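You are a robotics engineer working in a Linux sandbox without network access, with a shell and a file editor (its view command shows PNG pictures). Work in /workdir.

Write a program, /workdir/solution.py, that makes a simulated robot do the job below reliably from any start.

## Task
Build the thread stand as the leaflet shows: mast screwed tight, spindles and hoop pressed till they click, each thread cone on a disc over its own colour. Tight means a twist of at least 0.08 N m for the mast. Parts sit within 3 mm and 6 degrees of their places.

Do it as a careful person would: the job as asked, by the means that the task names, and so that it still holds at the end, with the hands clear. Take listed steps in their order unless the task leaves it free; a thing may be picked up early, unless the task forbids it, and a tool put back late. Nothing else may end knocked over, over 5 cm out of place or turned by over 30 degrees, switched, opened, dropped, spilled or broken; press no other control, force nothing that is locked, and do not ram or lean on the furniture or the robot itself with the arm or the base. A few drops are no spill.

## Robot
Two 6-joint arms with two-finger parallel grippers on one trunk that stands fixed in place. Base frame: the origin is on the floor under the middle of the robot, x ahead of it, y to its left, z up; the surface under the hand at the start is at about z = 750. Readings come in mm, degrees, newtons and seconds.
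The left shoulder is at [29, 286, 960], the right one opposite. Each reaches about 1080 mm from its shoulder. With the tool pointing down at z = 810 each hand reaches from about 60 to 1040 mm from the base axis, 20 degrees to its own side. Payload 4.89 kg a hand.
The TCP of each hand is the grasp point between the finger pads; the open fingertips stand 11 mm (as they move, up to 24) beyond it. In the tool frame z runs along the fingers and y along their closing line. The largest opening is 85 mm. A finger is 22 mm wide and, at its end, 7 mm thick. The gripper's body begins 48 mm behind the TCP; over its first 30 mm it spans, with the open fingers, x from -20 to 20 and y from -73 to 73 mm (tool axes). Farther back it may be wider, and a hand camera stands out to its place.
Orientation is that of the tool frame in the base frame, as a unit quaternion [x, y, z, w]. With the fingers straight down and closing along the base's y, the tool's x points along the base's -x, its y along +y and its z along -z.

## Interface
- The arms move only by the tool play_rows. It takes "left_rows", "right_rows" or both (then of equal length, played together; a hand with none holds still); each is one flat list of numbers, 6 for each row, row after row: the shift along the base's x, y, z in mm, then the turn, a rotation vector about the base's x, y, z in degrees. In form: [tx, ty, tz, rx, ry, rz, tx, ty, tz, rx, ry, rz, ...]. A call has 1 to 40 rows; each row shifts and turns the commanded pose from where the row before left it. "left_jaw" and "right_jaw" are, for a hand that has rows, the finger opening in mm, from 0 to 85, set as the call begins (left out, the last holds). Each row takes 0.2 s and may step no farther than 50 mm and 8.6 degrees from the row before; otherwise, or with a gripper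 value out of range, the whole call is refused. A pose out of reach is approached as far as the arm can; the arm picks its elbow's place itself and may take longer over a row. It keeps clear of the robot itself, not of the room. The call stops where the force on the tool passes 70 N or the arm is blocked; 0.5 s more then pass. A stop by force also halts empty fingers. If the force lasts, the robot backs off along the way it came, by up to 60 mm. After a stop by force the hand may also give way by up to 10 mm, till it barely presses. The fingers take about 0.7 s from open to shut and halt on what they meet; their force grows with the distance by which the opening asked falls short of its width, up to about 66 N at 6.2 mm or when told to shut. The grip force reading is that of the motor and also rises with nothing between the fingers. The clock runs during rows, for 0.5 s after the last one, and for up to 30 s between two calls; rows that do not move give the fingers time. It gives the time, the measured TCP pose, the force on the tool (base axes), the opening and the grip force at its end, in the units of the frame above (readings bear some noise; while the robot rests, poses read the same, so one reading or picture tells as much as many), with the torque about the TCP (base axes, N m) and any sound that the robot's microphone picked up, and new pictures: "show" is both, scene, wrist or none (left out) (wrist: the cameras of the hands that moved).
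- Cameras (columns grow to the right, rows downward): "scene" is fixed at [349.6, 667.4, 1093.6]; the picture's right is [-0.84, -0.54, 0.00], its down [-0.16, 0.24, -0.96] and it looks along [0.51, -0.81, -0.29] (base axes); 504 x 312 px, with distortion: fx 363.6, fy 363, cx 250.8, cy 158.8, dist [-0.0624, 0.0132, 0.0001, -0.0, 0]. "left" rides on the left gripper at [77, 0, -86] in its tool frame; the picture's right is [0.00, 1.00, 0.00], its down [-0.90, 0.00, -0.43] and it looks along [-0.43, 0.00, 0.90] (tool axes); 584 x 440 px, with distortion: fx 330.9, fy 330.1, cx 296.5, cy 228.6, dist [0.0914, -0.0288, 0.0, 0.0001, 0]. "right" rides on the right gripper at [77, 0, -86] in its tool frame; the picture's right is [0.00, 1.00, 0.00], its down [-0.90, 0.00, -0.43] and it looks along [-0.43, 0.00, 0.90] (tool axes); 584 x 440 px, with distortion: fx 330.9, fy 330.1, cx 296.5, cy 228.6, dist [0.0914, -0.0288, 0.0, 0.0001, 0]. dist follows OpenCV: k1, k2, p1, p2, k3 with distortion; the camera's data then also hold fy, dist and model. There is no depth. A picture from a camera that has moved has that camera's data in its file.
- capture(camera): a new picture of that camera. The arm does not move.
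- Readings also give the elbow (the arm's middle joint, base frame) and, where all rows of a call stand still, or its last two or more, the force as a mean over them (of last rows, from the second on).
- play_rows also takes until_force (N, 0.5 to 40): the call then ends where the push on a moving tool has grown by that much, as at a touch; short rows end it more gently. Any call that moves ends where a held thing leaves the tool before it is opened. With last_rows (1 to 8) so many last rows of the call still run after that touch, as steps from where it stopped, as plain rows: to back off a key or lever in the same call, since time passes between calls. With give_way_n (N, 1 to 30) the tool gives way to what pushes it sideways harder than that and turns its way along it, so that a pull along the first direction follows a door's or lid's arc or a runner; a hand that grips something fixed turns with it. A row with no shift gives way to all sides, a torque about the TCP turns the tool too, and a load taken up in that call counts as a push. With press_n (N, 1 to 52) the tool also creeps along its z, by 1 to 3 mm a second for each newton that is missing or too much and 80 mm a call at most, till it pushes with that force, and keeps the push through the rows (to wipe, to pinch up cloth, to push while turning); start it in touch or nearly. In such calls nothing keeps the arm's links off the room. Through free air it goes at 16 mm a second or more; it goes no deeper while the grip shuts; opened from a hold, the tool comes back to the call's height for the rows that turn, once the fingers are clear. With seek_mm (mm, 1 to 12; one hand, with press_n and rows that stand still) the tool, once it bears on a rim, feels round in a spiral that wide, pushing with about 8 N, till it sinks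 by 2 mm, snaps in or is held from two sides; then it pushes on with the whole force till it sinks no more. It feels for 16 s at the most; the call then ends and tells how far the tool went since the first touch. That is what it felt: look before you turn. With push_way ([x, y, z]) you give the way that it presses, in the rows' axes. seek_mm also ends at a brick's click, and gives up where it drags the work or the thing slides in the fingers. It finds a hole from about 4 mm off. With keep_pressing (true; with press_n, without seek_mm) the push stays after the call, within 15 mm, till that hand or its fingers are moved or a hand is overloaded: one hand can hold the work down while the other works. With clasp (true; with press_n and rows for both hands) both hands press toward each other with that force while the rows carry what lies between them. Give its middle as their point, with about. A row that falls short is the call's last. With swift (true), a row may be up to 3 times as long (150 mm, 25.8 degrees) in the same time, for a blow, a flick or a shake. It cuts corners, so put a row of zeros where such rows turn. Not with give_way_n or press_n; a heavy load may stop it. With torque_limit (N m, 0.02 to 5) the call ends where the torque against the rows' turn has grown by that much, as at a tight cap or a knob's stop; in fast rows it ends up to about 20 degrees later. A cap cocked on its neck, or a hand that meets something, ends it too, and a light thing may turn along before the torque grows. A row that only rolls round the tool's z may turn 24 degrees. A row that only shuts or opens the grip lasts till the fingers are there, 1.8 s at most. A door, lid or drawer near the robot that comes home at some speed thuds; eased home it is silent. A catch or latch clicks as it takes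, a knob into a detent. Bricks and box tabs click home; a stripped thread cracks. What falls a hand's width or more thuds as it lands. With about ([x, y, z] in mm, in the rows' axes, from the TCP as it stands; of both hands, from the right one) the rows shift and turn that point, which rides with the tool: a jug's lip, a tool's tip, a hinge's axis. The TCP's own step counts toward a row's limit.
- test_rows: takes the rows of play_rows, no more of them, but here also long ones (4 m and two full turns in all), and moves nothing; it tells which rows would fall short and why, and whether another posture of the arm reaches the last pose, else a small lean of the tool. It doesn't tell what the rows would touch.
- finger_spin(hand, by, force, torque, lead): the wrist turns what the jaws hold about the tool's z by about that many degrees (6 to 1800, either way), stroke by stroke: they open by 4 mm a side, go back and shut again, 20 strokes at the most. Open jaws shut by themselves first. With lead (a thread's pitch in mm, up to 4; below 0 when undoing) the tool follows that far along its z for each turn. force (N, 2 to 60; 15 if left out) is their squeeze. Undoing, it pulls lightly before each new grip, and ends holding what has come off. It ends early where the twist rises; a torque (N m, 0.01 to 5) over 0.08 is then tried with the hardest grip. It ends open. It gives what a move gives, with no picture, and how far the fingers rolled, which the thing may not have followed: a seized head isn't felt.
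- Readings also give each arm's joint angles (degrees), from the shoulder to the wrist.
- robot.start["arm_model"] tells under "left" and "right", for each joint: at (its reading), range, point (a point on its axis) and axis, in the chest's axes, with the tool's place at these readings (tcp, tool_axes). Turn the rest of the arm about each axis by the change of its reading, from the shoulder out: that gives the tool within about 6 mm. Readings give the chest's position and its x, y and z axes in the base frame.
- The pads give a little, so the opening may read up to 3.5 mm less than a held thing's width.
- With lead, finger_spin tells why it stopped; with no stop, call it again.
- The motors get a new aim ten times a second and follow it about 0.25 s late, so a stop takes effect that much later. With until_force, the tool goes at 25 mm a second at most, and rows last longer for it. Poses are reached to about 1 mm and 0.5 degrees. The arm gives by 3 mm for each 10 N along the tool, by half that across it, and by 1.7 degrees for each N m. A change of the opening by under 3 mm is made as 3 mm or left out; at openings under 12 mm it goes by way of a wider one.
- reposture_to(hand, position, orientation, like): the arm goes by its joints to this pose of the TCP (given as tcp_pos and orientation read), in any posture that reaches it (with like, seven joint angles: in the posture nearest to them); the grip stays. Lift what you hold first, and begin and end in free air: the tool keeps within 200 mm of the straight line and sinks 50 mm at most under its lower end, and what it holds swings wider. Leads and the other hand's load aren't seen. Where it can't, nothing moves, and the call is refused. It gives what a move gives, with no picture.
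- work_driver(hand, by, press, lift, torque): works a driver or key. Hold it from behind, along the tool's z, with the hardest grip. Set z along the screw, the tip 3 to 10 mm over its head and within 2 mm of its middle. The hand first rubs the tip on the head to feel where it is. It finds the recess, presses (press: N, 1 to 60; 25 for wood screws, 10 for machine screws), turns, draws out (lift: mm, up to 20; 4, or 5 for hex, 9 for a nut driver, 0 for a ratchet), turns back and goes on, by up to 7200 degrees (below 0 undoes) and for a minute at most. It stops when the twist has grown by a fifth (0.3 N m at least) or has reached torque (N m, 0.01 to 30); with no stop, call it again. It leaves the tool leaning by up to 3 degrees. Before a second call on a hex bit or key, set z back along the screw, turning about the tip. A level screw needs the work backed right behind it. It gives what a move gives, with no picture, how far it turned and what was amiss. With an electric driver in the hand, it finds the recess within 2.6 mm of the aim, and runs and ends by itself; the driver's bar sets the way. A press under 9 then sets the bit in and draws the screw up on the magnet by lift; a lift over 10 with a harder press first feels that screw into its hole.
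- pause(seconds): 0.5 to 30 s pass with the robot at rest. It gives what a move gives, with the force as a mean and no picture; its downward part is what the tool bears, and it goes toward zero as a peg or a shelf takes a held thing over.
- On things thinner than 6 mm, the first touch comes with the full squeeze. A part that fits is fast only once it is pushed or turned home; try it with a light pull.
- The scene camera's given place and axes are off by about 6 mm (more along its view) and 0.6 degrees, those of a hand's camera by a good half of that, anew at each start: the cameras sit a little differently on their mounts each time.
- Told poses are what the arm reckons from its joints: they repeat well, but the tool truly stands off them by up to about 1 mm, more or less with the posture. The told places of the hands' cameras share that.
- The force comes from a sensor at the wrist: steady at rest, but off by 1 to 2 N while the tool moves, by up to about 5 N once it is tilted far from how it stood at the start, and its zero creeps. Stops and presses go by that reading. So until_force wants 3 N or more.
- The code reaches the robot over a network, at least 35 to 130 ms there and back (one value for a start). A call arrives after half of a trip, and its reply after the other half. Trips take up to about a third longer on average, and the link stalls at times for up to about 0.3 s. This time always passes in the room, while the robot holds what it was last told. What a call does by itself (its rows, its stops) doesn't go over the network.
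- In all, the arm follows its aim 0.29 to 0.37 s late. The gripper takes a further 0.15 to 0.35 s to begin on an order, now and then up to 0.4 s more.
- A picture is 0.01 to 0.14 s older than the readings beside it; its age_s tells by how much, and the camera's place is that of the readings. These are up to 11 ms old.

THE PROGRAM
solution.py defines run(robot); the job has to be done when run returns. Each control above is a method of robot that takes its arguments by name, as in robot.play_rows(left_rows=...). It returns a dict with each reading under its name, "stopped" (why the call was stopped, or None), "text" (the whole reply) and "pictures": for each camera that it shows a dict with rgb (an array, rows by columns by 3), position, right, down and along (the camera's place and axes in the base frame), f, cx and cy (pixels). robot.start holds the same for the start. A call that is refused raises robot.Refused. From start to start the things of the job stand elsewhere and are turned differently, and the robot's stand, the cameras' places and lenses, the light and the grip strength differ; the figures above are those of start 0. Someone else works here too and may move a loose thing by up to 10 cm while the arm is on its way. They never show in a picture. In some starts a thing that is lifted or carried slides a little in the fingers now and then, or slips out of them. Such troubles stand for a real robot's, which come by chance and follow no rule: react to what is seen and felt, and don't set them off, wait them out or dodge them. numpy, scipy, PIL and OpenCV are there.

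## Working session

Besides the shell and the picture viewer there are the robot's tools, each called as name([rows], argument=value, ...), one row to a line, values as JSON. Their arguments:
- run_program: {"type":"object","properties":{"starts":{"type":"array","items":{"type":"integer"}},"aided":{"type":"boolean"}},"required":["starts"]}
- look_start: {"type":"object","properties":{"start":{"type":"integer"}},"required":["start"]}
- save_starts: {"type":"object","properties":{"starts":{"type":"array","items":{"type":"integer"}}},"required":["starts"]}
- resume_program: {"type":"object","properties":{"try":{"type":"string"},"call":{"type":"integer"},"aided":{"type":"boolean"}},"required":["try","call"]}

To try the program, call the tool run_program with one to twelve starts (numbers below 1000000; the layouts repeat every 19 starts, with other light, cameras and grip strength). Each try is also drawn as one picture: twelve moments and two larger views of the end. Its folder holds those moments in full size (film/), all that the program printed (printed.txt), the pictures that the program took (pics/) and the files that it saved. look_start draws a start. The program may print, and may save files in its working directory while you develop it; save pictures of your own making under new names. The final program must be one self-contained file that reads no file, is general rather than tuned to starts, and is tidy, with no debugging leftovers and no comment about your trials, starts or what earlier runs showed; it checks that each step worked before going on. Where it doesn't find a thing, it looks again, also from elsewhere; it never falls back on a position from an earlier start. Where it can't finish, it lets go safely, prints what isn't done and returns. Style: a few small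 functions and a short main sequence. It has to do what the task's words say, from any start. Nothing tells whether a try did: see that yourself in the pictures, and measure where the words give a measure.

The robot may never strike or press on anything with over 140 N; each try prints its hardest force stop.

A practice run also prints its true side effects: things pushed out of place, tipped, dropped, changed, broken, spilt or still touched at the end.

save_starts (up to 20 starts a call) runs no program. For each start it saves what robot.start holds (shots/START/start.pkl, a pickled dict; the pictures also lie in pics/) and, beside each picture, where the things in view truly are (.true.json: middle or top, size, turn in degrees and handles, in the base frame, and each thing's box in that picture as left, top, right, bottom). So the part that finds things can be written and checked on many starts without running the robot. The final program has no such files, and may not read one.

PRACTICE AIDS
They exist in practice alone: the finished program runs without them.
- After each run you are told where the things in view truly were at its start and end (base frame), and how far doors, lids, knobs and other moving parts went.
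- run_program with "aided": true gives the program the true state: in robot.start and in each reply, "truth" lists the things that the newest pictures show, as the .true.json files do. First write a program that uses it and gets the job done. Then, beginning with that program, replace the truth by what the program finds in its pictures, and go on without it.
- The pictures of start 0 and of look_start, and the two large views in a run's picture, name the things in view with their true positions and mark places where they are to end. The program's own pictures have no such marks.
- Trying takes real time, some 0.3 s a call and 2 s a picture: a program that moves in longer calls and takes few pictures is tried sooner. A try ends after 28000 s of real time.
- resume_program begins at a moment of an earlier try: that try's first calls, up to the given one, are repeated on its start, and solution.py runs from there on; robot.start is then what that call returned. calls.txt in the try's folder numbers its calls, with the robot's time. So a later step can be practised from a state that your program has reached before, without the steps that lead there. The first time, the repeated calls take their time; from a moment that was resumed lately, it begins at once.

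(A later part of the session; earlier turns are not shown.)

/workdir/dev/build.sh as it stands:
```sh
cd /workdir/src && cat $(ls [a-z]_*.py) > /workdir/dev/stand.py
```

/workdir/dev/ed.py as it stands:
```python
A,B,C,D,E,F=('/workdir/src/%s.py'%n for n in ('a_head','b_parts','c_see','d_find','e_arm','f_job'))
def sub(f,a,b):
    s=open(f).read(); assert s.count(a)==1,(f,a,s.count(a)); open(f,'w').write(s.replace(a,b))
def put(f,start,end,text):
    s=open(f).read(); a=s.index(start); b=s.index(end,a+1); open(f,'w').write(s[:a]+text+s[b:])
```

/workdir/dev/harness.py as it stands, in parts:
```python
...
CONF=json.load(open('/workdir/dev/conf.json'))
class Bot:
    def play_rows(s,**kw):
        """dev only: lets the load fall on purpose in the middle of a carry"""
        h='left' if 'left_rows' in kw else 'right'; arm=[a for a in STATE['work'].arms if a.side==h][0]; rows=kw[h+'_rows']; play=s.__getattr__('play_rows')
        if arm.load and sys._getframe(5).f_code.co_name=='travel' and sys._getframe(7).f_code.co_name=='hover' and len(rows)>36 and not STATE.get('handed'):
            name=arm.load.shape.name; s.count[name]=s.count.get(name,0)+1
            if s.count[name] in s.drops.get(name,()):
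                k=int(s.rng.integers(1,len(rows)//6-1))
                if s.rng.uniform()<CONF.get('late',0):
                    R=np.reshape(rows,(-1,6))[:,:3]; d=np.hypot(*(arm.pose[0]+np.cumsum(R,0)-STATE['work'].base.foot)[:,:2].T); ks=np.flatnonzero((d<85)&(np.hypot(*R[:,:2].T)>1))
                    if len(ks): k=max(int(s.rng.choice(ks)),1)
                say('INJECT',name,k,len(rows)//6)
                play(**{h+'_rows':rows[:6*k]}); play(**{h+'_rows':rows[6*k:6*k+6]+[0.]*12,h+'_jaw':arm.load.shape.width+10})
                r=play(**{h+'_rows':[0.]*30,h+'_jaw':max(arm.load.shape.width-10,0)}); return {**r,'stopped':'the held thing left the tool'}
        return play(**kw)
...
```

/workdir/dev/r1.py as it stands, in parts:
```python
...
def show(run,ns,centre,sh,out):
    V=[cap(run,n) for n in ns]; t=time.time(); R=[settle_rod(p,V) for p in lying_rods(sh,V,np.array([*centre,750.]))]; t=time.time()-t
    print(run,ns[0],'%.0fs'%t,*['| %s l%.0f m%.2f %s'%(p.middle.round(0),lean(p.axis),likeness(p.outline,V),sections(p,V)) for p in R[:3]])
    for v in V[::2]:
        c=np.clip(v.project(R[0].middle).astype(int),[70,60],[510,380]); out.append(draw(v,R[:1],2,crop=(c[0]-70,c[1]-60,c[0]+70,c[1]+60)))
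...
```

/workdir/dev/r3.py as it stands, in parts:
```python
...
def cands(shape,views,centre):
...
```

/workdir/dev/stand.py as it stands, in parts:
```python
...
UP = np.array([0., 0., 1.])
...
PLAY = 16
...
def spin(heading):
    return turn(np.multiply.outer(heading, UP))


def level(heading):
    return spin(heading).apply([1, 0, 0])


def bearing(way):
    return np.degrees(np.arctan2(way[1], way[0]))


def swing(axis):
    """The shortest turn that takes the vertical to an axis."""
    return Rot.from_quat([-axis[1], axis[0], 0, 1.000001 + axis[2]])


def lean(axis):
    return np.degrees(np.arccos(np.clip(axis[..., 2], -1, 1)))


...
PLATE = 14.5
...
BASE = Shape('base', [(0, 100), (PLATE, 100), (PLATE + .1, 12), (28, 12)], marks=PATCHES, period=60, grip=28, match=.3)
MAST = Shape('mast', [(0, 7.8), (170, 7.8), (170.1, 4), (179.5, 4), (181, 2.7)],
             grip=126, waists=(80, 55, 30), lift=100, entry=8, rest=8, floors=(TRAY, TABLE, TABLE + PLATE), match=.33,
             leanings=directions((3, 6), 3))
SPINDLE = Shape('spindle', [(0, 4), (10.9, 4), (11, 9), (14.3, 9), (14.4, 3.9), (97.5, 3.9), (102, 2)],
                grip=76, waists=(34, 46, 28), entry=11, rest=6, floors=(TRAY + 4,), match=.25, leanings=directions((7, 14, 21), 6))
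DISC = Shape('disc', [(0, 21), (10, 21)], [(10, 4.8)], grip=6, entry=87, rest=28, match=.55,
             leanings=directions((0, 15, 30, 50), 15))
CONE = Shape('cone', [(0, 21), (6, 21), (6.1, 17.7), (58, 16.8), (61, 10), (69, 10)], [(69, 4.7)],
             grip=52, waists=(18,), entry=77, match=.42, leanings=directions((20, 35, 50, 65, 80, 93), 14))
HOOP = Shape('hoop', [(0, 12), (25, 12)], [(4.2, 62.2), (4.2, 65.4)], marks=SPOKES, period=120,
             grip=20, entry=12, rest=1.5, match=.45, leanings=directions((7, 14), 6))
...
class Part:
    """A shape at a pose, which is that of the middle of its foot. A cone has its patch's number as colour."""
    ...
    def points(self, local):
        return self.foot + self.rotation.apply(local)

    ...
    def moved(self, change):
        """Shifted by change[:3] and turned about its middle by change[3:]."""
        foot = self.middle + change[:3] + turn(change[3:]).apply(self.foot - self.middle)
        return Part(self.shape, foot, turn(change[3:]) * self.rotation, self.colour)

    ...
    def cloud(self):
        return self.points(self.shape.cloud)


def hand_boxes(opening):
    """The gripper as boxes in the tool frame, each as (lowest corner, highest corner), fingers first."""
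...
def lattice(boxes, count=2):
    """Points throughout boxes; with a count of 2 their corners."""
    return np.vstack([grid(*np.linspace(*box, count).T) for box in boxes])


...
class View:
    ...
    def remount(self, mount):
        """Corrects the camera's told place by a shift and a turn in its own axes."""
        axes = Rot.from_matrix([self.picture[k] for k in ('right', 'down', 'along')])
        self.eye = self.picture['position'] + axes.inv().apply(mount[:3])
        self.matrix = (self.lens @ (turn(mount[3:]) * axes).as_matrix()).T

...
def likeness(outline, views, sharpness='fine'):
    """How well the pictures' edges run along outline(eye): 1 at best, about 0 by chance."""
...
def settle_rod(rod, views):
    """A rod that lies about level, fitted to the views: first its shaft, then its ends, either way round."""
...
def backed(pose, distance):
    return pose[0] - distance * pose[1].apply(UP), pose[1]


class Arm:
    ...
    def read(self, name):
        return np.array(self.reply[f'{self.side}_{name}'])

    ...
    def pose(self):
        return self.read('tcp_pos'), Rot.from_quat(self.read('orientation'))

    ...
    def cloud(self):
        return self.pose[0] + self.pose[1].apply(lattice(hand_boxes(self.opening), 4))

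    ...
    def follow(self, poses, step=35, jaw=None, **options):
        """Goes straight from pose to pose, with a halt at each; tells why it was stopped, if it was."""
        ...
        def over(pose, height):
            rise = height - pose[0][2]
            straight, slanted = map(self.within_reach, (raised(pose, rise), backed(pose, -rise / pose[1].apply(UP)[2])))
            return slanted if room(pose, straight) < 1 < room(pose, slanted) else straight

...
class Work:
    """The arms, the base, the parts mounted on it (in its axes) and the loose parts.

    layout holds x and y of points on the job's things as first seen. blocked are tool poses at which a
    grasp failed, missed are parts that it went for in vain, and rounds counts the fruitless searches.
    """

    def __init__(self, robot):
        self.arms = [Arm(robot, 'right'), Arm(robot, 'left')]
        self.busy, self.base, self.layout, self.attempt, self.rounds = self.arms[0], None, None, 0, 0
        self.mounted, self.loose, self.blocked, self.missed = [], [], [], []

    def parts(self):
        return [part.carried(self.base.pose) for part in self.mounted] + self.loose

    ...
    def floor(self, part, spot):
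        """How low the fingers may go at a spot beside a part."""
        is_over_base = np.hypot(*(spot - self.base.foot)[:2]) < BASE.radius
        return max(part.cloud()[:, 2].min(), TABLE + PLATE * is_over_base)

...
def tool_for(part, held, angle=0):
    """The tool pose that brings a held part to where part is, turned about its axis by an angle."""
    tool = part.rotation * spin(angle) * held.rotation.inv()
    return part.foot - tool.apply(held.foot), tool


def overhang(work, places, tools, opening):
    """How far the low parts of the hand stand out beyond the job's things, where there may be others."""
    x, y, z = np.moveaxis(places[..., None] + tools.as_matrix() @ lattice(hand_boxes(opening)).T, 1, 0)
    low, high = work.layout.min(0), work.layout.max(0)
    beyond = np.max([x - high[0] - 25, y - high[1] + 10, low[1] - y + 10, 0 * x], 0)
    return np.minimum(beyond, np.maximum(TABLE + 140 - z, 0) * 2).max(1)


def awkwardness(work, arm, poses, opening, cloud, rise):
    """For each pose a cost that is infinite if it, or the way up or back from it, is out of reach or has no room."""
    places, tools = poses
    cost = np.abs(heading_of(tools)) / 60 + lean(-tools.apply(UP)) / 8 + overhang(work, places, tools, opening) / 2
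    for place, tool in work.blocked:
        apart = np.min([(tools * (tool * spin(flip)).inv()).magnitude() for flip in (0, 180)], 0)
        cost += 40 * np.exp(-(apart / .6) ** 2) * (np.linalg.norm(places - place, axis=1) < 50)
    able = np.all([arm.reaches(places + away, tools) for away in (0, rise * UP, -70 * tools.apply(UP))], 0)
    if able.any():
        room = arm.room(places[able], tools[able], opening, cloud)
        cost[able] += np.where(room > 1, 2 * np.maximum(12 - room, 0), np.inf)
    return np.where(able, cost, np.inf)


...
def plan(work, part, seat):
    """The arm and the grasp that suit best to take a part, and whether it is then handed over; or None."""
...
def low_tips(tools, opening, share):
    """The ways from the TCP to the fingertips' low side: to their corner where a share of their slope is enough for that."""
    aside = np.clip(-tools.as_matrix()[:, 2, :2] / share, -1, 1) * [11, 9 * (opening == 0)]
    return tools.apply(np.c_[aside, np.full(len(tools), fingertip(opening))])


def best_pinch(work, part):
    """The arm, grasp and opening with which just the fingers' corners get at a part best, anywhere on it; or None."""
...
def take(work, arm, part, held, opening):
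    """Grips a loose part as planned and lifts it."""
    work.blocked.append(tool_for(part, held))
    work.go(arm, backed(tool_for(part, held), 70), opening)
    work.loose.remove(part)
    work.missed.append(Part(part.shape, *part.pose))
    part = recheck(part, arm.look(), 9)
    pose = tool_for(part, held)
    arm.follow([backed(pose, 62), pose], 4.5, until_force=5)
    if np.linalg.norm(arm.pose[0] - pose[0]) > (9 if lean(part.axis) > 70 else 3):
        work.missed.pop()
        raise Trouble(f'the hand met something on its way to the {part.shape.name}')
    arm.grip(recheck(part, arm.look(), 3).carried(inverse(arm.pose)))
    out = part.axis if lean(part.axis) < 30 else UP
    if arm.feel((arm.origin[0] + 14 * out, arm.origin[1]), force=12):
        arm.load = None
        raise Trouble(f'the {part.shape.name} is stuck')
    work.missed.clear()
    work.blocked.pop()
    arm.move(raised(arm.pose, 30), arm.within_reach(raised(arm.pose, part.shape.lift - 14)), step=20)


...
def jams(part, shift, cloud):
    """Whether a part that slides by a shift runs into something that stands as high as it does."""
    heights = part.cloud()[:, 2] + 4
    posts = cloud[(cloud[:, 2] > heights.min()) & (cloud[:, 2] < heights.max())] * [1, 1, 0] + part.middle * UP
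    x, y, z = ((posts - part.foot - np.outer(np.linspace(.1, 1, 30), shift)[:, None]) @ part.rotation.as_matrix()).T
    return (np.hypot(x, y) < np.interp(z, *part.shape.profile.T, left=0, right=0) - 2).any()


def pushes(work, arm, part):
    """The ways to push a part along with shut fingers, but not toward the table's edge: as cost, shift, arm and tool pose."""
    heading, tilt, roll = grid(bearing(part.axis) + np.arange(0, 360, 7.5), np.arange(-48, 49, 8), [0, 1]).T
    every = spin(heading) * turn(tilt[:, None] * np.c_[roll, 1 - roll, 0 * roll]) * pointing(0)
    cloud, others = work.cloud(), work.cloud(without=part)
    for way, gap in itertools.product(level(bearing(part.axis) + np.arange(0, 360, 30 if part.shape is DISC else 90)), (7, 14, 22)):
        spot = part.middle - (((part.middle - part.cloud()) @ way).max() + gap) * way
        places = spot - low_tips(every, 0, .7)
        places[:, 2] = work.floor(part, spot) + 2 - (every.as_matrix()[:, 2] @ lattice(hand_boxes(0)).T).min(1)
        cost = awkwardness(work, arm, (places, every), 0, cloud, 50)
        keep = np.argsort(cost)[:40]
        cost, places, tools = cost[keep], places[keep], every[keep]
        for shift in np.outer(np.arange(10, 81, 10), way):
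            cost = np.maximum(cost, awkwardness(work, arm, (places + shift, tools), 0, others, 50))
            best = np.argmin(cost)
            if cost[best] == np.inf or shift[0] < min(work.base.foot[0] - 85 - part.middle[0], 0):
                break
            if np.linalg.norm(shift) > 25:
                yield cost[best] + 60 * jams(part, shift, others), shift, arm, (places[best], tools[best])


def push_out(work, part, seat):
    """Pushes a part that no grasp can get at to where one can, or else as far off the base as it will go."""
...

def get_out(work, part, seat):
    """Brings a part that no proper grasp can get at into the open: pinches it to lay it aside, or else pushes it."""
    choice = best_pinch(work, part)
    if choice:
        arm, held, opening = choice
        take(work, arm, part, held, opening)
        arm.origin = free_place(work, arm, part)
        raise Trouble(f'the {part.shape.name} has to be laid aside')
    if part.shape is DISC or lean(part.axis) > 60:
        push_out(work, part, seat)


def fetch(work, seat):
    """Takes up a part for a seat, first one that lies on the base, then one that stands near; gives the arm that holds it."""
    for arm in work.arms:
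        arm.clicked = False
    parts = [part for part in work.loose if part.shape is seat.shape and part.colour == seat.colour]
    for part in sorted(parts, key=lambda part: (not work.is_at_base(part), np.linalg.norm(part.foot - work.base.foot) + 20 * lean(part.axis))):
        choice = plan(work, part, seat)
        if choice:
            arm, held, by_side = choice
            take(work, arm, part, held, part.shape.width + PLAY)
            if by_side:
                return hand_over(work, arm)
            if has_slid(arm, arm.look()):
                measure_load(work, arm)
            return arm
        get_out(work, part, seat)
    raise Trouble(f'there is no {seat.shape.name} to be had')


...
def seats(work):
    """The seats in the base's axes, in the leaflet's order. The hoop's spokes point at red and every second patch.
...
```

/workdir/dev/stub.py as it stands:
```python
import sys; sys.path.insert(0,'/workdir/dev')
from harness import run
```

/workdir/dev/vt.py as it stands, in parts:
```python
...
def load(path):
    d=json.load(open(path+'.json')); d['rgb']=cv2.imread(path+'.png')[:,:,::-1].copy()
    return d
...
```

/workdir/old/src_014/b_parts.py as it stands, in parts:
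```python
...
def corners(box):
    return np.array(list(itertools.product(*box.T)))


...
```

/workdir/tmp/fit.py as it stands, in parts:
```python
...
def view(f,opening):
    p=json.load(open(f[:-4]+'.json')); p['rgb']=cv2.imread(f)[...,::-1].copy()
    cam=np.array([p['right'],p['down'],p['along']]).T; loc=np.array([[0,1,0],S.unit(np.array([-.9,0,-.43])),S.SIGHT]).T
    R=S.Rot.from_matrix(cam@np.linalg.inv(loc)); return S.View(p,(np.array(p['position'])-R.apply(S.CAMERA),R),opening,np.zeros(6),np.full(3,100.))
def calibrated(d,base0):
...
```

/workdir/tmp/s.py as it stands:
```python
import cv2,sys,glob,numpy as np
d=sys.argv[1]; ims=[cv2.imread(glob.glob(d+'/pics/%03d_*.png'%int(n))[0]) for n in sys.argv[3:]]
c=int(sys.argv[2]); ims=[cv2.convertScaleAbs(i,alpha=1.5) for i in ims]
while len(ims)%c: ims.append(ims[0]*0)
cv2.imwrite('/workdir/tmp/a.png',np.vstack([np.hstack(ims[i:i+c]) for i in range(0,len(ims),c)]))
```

View /workdir/tmp/a.png

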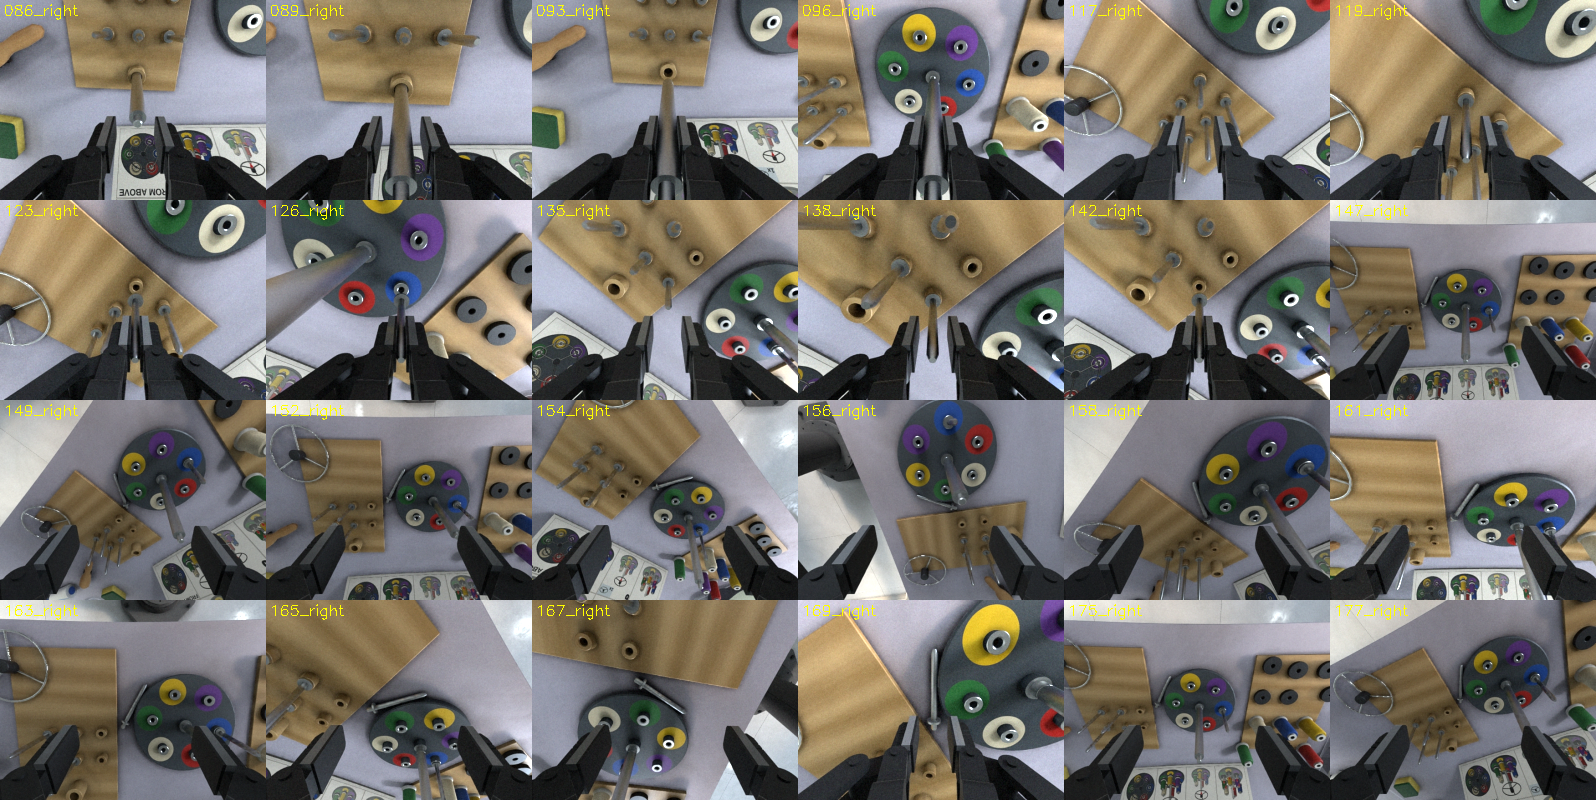

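```bash
cd /workdir && sed -n 1,40p dev/x3.py; grep -n "def \|^class " dev/mock.py | head -40
```

```text
"""coverage of plan / pinch for parts lying on the plate"""
from tv import *
import pickle,collections
class R: start=pickle.load(open('/workdir/shots/0/start.pkl','rb'))
kind=sys.argv[2]; half=int(sys.argv[1]); N=int(sys.argv[3]); rng=np.random.default_rng(half); res=collections.Counter(); show=[]
def scene():
    w=Work(R); by=rng.uniform(-95,65); bx=29+np.sqrt(800**2-(413+abs(by))**2)-rng.uniform(0,30); x0=np.clip(bx-rng.uniform(30,120),550,700); w.base=Part(BASE,[bx,by,750],spin(rng.uniform(0,360)))
    w.loose=[Part(DISC,[x0+a,by+240+b,758]) for a in(0,72) for b in(-68,0,68)]+[Part(CONE,[x0+a,by+240+b,758],colour=0) for a in(155,227) for b in(-68,0,68)]
    w.loose+=[Part(SPINDLE,[x0+a,by-160-b,762]) for a in(115,169) for b in(0,50,100)]+[Part(MAST,[x0+236,by-207,758]),Part(HOOP,[x0+15,by-300,758])]
    w.layout=w.cloud()[:,:2]
    for a in w.arms: a.colours=np.eye(6,3)*100+20
    return w
while sum(res.values())<N:
    w=scene(); S_=seats(w); shape={'spindle':SPINDLE,'disc':DISC,'cone':CONE}[kind]
    i=[k for k,s in enumerate(S_) if s.shape is shape][rng.integers(6)]; seat=S_[i]; w.mounted=S_[:i]
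    for s in S_[:i+1]: w.loose.remove([p for p in w.loose if p.shape is s.shape][0])
    for _ in range(3000):
        m=w.base.foot+[*rng.uniform(-100,100,2),0]; h=rng.uniform(0,360)
        if shape is DISC: part=Part(DISC,m+[0,0,14.5])
        else:
            ax=(spin(h)*turn([0,93.4 if shape is SPINDLE else 94.2,0])).apply(UP); part=Part(shape,m+[0,0,21 if shape is SPINDLE else 33.4]-ax*shape.height/2,swing(ax))
        C=w.cloud(); x,y,z=((C-part.foot)@part.rotation.as_matrix()).T
        if np.hypot(*(m-w.base.foot)[:2])<95 and not (np.hypot(x,y)<np.interp(z,*shape.profile.T,left=0,right=0))[C[:,2]>766].any():
            P=part.cloud(); q=np.vstack([w.base.foot,w.base.points(SOCKETS)])
            if np.linalg.norm((P[P[:,2]<778][:,None]-q)[...,:2],axis=2).min()>10: break
    else: continue
    w.loose.append(part); t=time.time(); r=np.hypot(*(m-w.base.foot)[:2])
    o='plan' if plan(w,part,seat) else None
    if not o:
        t=time.time(); c=best_pinch(w,part); t=time.time()-t
        if c:
            arm,held,play=c; pose=tool_for(part,held); roll=abs(pose[1].apply([0,1,0])[2])>.1; o='pinch%d%s'%(play,'r'*int(roll))
            w.loose.remove(part); arm.load=held; arm.origin=pose; arm.reply=dict(arm.reply); arm.reply[arm.side+'_grip_width']=shape.width; t2=time.time(); g=free_place(w,arm,part); t2=time.time()-t2; p2=held.carried(g).raised(-10); w.loose.append(p2); arm.load=None
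            show.append('%s r%.0f n%d lean%.0f at%.0f %.1fs %.1fs to %s room %.0f %s'%(o,r,i,lean(-pose[1].apply(UP)),(pose[0]+24*pose[1].apply(UP)-part.foot)@part.axis,t,t2,(p2.middle-w.base.foot)[:2].round(),np.linalg.norm(p2.cloud()[:,None]-w.cloud(without=p2),axis=2).min(),bool(plan(w,p2,seat))))
        else: o='none'; show.append('none r%.0f n%d pushes %d'%(r,i,sum(1 for a in w.arms for _ in pushes(w,a,part))))
    res[o]+=1
print(res); print('\n'.join(show[:14]))
9:class Mock:
11:    def __init__(s):
31:    def all(s): return s.parts+[p.carried(s.base.pose) for p in s.on]+[p.carried((s.p[h],s.R[h])) for h,p in s.held.items() if p and p.shape is not BASE]
32:    def reply(s,stopped=None,text=''):
36:    def seat(s,p):
40:    def floor(s,p):
42:    def jaw(s,h,w):
59:    def play_rows(s,seek_mm=None,until_force=None,press_n=None,about=None,push_way=None,torque_limit=None,**kw):
87:    def finger_spin(s,hand,**kw):
89:    def capture(s,camera):
92:        def poly(P,c):
97:        def solid(p,cols):
```

```bash
cd /workdir && cat > dev/x4.py <<'EOF'
"""the scene of try 3713, rebuilt from its pictures"""
import sys; sys.path.insert(0,'/workdir/tmp')
from fit import view, calibrated
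import glob,pickle,numpy as np, os
from stand import *
np.set_printoptions(precision=1,suppress=True)
class R: start=pickle.load(open('/workdir/shots/0/start.pkl','rb'))
d='/workdir/keep/043_start3713'
if not os.path.exists('/workdir/tmp/rod3713.pkl'):
    m=calibrated(d,None); vs=[view(f'{d}/pics/{n}_right.png',85) for n in (156,158,161,163,165,167)]
    for v in vs: v.remount(m)
    b=Part(BASE,[647,-36,750],spin(-100)); cands=[]
    for a in range(180,300,6):
        ax=level(a+90); r=Part(SPINDLE,b.foot+106*level(a)+6*UP-51*ax,swing(ax)); cands.append((likeness(r.outline,vs,'coarse'),a,r))
    rod=max((settle_rod(c[2],vs) for c in sorted(cands,key=lambda c:-c[0])[:3]),key=lambda r:likeness(r.outline,vs)); print(rod.foot,rod.axis,likeness(rod.outline,vs))
    pickle.dump((rod.foot,rod.axis),open('/workdir/tmp/rod3713.pkl','wb'))
foot,axis=pickle.load(open('/workdir/tmp/rod3713.pkl','rb')); rod=Part(SPINDLE,foot,swing(axis))
w=Work(R); w.base=Part(BASE,[647,-36,750],spin(-100)); x0=550; by=-40
w.loose=[Part(DISC,[x0+a,by+240+b,758]) for a in(0,72) for b in(-68,0,68)]+[Part(CONE,[x0+a,by+240+b,758],colour=0) for a in(155,227) for b in(-68,0,68)]
w.loose+=[Part(SPINDLE,[x0+a,by-160-b,762]) for a in(115,169) for b in(0,50,100)]+[Part(MAST,[x0+236,by-207,758]),Part(HOOP,[x0+15,by-300,758])]
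w.layout=w.cloud()[:,:2]
for a in w.arms: a.colours=np.eye(6,3)*100+20
S_=seats(w); w.mounted=S_[:2]; w.loose=[p for p in w.loose if p.shape is not MAST and not (p.shape is SPINDLE and p.foot[1]==by-160)]+[rod]
print('rod from',rod.foot,'to',rod.points(102*UP),'radii',[round(float(np.hypot(*(rod.points(z*UP)-w.base.foot)[:2])),1) for z in (0,12,34,50,76,102)])
def tell(name,pose,opening):
    P=pose[0]+pose[1].apply(lattice(hand_boxes(opening)[:8],3))-w.base.foot; over=np.hypot(*P[:,:2].T)<100
    print(name,'at',pose[0],'lean %.0f'%lean(-pose[1].apply(UP)),'lowest finger point over the plate: %.1f (top 14.5)'%(P[over,2].min() if over.any() else 99))
c=plan(w,rod,S_[2]); print('plan',bool(c))
if c: tell('plan',tool_for(rod,c[1]),SPINDLE.width+PLAY)
c=best_pinch(w,rod); print('pinch',bool(c))
if c: tell('pinch',tool_for(rod,c[1]),c[2])
for o in sorted((o for a in w.arms for o in pushes(w,a,rod)),key=lambda o:o[0])[:8]: print('push %.0f'%o[0],o[1],o[2].side,bool(plan(w,rod.moved(np.r_[.8*o[1],0,0,0]),S_[2])))
EOF
PYTHONPATH=dev dev/py dev/x4.py
```

```text
Traceback (most recent call last):
  File "/workdir/dev/x4.py", line 3, in <module>
    from fit import view, calibrated
  File "/workdir/tmp/fit.py", line 1, in <module>
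    import sys,glob,json,cv2,numpy as np
ModuleNotFoundError: No module named 'cv2'
```

```bash
cd /workdir && dev/py dev/x4.py
```

```text
[ 656.3 -158.9  759.7] [-0.9  0.5 -0.1] 0.4881418957566568
rod from [ 656.3 -158.9  759.7] to [ 566.4 -111.1  753.9] radii [123.3, 117.3, 108.9, 105.4, 104.6, 110.1]
plan True
plan at [ 625.4 -142.5  776.3] lean 3 lowest finger point over the plate: 1.6 (top 14.5)
pinch True
pinch at [ 609.6 -134.   775.7] lean 0 lowest finger point over the plate: 1.6 (top 14.5)
push 12 [-26.5  14.1   0. ] left True
push 14 [-26.5  14.1   0. ] right True
push 19 [-26.5  14.1   0. ] right True
push 19 [-26.5  14.1   0. ] left True
push 19 [-14.1 -26.5   0. ] right True
push 19 [-18.8 -35.3   0. ] right True
push 19 [-23.5 -44.1   0. ] right True
push 19 [-28.2 -53.    0. ] right True
```

```bash
cd /workdir && cat > tmp/e.py <<'EOF'
import sys
sys.path.insert(0,'/workdir/dev')
from ed import *
sub(F,'''def overhang(work, places, tools, opening):
    """How far the low parts of the hand stand out beyond the job's things, where there may be others."""
    x, y, z = np.moveaxis(places[..., None] + tools.as_matrix() @ lattice(hand_boxes(opening)).T, 1, 0)
''','''def hand_corners(places, tools, opening):
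    """For each pose x, y and z of the hand's corners."""
    return np.moveaxis(places[..., None] + tools.as_matrix() @ lattice(hand_boxes(opening)).T, 1, 0)


def clears_plate(work, places, tools, opening):
    """For each pose whether the fingers stay out of the base's plate."""
    x, y, z = hand_corners(places - work.base.foot, tools, opening)
    return ((np.hypot(x, y) > BASE.radius) | (z > PLATE - 3)).all(1)


def overhang(work, places, tools, opening):
    """How far the low parts of the hand stand out beyond the job's things, where there may be others."""
    x, y, z = hand_corners(places, tools, opening)
''')
sub(F,'''-70 * tools.apply(UP))], 0)
    if able.any():''','''-70 * tools.apply(UP))], 0)
    able &= clears_plate(work, places, tools, opening)
    if able.any():''')
sub(F,'''        places = spot - low_tips(every, 0, .7)
''','''        if work.floor(part, spot) > part.middle[2]:
            continue
        places = spot - low_tips(every, 0, .7)
''')
sub(F,'''    layout holds x and y of points on the job's things as first seen. blocked are tool poses at which a
    grasp failed, missed are parts that it went for in vain, and rounds counts the fruitless searches.
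''','''    layout holds x and y of points on the job's things as first seen. blocked are tool poses at which a
    grasp failed, and missed are parts that it went for in vain. fumbles counts the failed grasps in a row,
    rounds the fruitless searches.
''')
sub(F,'''        self.busy, self.base, self.layout, self.attempt, self.rounds = self.arms[0], None, None, 0, 0
''','''        self.busy, self.base, self.layout = self.arms[0], None, None
        self.attempt = self.fumbles = self.rounds = 0
''')
sub(F,'''    pose = tool_for(part, held)
    arm.follow([backed(pose, 62), pose]''','''    pose = tool_for(part, held)
    work.fumbles += 1
    arm.follow([backed(pose, 62), pose]''')
sub(F,'''    work.blocked.pop()
''','''    work.blocked.pop()
    work.fumbles = 0
''')
sub(F,'''def get_out(work, part, seat):''','''def lies_flat(part):
    return part.shape is DISC or lean(part.axis) > 60


def is_stubborn(work, part):
    """Whether a part had better be pushed elsewhere than grasped at once more."""
    return work.fumbles > 2 and lies_flat(part)


def get_out(work, part, seat):''')
sub(F,'''    choice = best_pinch(work, part)
''','''    choice = not is_stubborn(work, part) and best_pinch(work, part)
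''')
sub(F,'''    if part.shape is DISC or lean(part.axis) > 60:
        push_out(''','''    if lies_flat(part):
        work.fumbles = 0
        push_out(''')
sub(F,'''        choice = plan(work, part, seat)
        if choice:''','''        choice = not is_stubborn(work, part) and plan(work, part, seat)
        if choice:''')
H='/workdir/dev/harness.py'; s=open(H).read()
s=s.replace("ks=np.flatnonzero((d<85)&(","lo,hi=CONF.get('band',[0,85]); ks=np.flatnonzero((d>lo)&(d<hi)&("); open(H,'w').write(s)
EOF
python3 tmp/e.py; sh dev/build.sh; dev/py dev/x4.py
sed -e 's/m=w.base.foot+\[\*rng.uniform(-100,100,2),0\]; h=rng.uniform(0,360)/a=rng.uniform(0,360); rr={SPINDLE:104.5,DISC:121.5,CONE:119}[shape]; m=w.base.foot+rr*level(a); h=a+rng.choice([-90,90]); m=m+(shape is SPINDLE)*rng.uniform(-25,10)*level(h)/' -e 's/m+\[0,0,14.5\]/m/' -e 's/21 if shape is SPINDLE else 33.4/6.5 if shape is SPINDLE else 18.9/' -e 's/if np.hypot(\*(m-w.base.foot)\[:2\])<95 and not/if m[0]>w.base.foot[0]-95 and not/' -e 's/q=np.vstack(\[w.base.foot,w.base.points(SOCKETS)\])/q=np.vstack([w.base.foot,w.base.points(SOCKETS)])/' -e 's/"""coverage.*/"""coverage for parts lying on the table against the rim"""/' dev/x3.py > dev/x5.py
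timeout 500 dev/two dev/x5.py spindle 12 2>&1 | cut -c1-120 | tail -30
```

```text
rod from [ 656.3 -158.9  759.7] to [ 566.4 -111.1  753.9] radii [123.3, 117.3, 108.9, 105.4, 104.6, 110.1]
plan False
pinch True
pinch at [ 653.5 -163.6  779.3] lean 18 lowest finger point over the plate: 20.6 (top 14.5)
push 12 [-26.5  14.1   0. ] left False
push 14 [-26.5  14.1   0. ] right False
push 19 [-26.5  14.1   0. ] right False
push 19 [-26.5  14.1   0. ] left False
push 79 [-35.3  18.8   0. ] left False
push 80 [-35.3  18.8   0. ] right False
push 83 [-44.1  23.5   0. ] right False
push 84 [-35.3  18.8   0. ] right False
Counter({'none': 6, 'pinch24r': 5, 'pinch17r': 1})
pinch17r r105 n2 lean18 at-5 0.3s 4.2s to [   0. -160.] room 52 False
pinch24r r107 n5 lean18 at-5 0.4s 4.2s to [ 120. -100.] room 34 False
none r105 n1 pushes 3
none r105 n5 pushes 6
none r105 n4 pushes 5
pinch24r r105 n3 lean18 at-5 0.3s 4.2s to [ 100. -100.] room 36 False
pinch24r r106 n3 lean18 at-5 0.2s 3.9s to [120. -60.] room 28 False
pinch24r r106 n5 lean18 at-5 0.3s 3.8s to [ 140. -100.] room 54 False
none r105 n5 pushes 2
pinch24r r105 n2 lean18 at-5 0.3s 5.3s to [160. 100.] room 45 False
none r105 n6 pushes 4
none r105 n6 pushes 0
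Counter({'none': 10, 'pinch17r': 1, 'pinch24r': 1})
none r105 n2 pushes 0
none r105 n6 pushes 2
none r105 n6 pushes 4
none r105 n1 pushes 3
pinch17r r105 n6 lean18 at-5 0.3s 4.3s to [ 140. -100.] room 68 False
none r105 n1 pushes 2
none r105 n2 pushes 5
none r105 n5 pushes 7
pinch24r r106 n6 lean18 at-5 0.3s 4.4s to [  60. -120.] room 26 False
none r105 n6 pushes 3
none r105 n3 pushes 7
none r105 n5 pushes 5
```

```bash
cd /workdir && cat > tmp/e.py <<'EOF'
import sys
sys.path.insert(0,'/workdir/dev')
from ed import *
sub(F,'''    for way, gap in itertools.product(level(bearing(part.axis) + np.arange(0, 360, 30 if part.shape is DISC else 90)), (7, 14, 22)):
        spot = part.middle - (((part.middle - part.cloud()) @ way).max() + gap) * way
''','''    ways = level(bearing(part.axis) + np.arange(0, 360, 30 if part.shape is DISC else 90))
    for way, (gap, aside) in itertools.product(ways, ((7, 0), (14, 0), (22, 0), (14, 8), (14, -8))):
        spot = part.middle - (((part.middle - part.cloud()) @ way).max() + gap) * way + aside * np.cross(UP, way)
''')
sub(F,'''yield cost[best] + 60 * jams(part, shift, others), shift''','''yield cost[best] + abs(aside) + 60 * jams(part, shift, others), shift''')
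s=open('/workdir/dev/x5.py').read()
s=s.replace("""else: o='none'; show.append('none r%.0f n%d pushes %d'%(r,i,sum(1 for a in w.arms for _ in pushes(w,a,part))))""","""else:
            t=time.time(); O=sorted((o for a in w.arms for o in pushes(w,a,part)),key=lambda o:o[0]+np.linalg.norm(o[1])/5); t=time.time()-t; w.loose.remove(part); o='none'
            if O:
                far=min(O,key=lambda o:o[0]-3*np.linalg.norm(part.middle+o[1]-w.base.middle)); p2=part.moved(np.r_[.8*far[1],0,0,0]); o='push+plan' if plan(w,p2,seat) else 'push+pinch' if best_pinch(w,p2) else 'push only'
            show.append('%s a%.0f n%d pushes %d %.0fs %s'%(o,bearing(m-w.base.foot),i,len(O),t,O and (round(far[0]),far[1].round(),round(lean(-far[3][1].apply(UP))))))""")
open('/workdir/dev/x5.py','w').write(s)
EOF
python3 tmp/e.py; sh dev/build.sh; dev/py dev/x4.py | tail -5; timeout 560 dev/two dev/x5.py spindle 12 2>&1 | grep -v ^pinch | cut -c1-120 | tail -30
```

```text
push 19 [-26.5  14.1   0. ] left False
push 23 [-26.5  14.1   0. ] right False
push 23 [-26.5  14.1   0. ] left False
push 29 [ 26.5 -14.1   0. ] left True
push 30 [ 26.5 -14.1   0. ] right True
Counter({'pinch24r': 5, 'push+pinch': 4, 'push+plan': 2, 'pinch17r': 1})
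push+plan a46 n1 pushes 19 22s (32, array([-56.,  57.,   0.]), 16)
push+pinch a-114 n5 pushes 16 27s (29, array([-37.,  16.,   0.]), 8)
push+pinch a108 n4 pushes 15 31s (28, array([-46., -18.,   0.]), 8)
push+pinch a-152 n5 pushes 6 28s (86, array([ 19., -35.,   0.]), 8)
push+plan a-7 n6 pushes 19 22s (35, array([ -2., -80.,   0.]), 32)
push+pinch a149 n6 pushes 4 29s (88, array([20., 34.,  0.]), 8)
Counter({'push+plan': 6, 'push+pinch': 4, 'pinch17r': 1, 'pinch24r': 1})
push+pinch a150 n2 pushes 6 30s (93, array([23., 44.,  0.]), 16)
push+plan a120 n6 pushes 10 31s (32, array([44., 24.,  0.]), 40)
push+pinch a94 n6 pushes 14 32s (29, array([-40.,  -3.,   0.]), 0)
push+plan a62 n1 pushes 20 27s (32, array([-51.,  32.,   0.]), 16)
push+pinch a-144 n1 pushes 6 27s (89, array([ 22., -33.,   0.]), 0)
push+plan a-66 n2 pushes 20 22s (31, array([72., 34.,  0.]), 8)
push+plan a-49 n5 pushes 20 22s (91, array([63., 49.,  0.]), 8)
push+pinch a51 n6 pushes 13 22s (30, array([-41.,  29.,   0.]), 0)
push+plan a-26 n3 pushes 24 21s (31, array([-39., -70.,   0.]), 16)
push+plan a-63 n5 pushes 25 21s (31, array([70., 39.,  0.]), 8)
```

```bash
cd /workdir && cp dev/stub.py solution.py && echo '{"shapes":["mast","spindle"],"drop":{"spindle":[2,5]},"late":1.0,"band":[102,137],"limit":2000,"seed":7}' > dev/conf.json
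```

```text
(no output)
```

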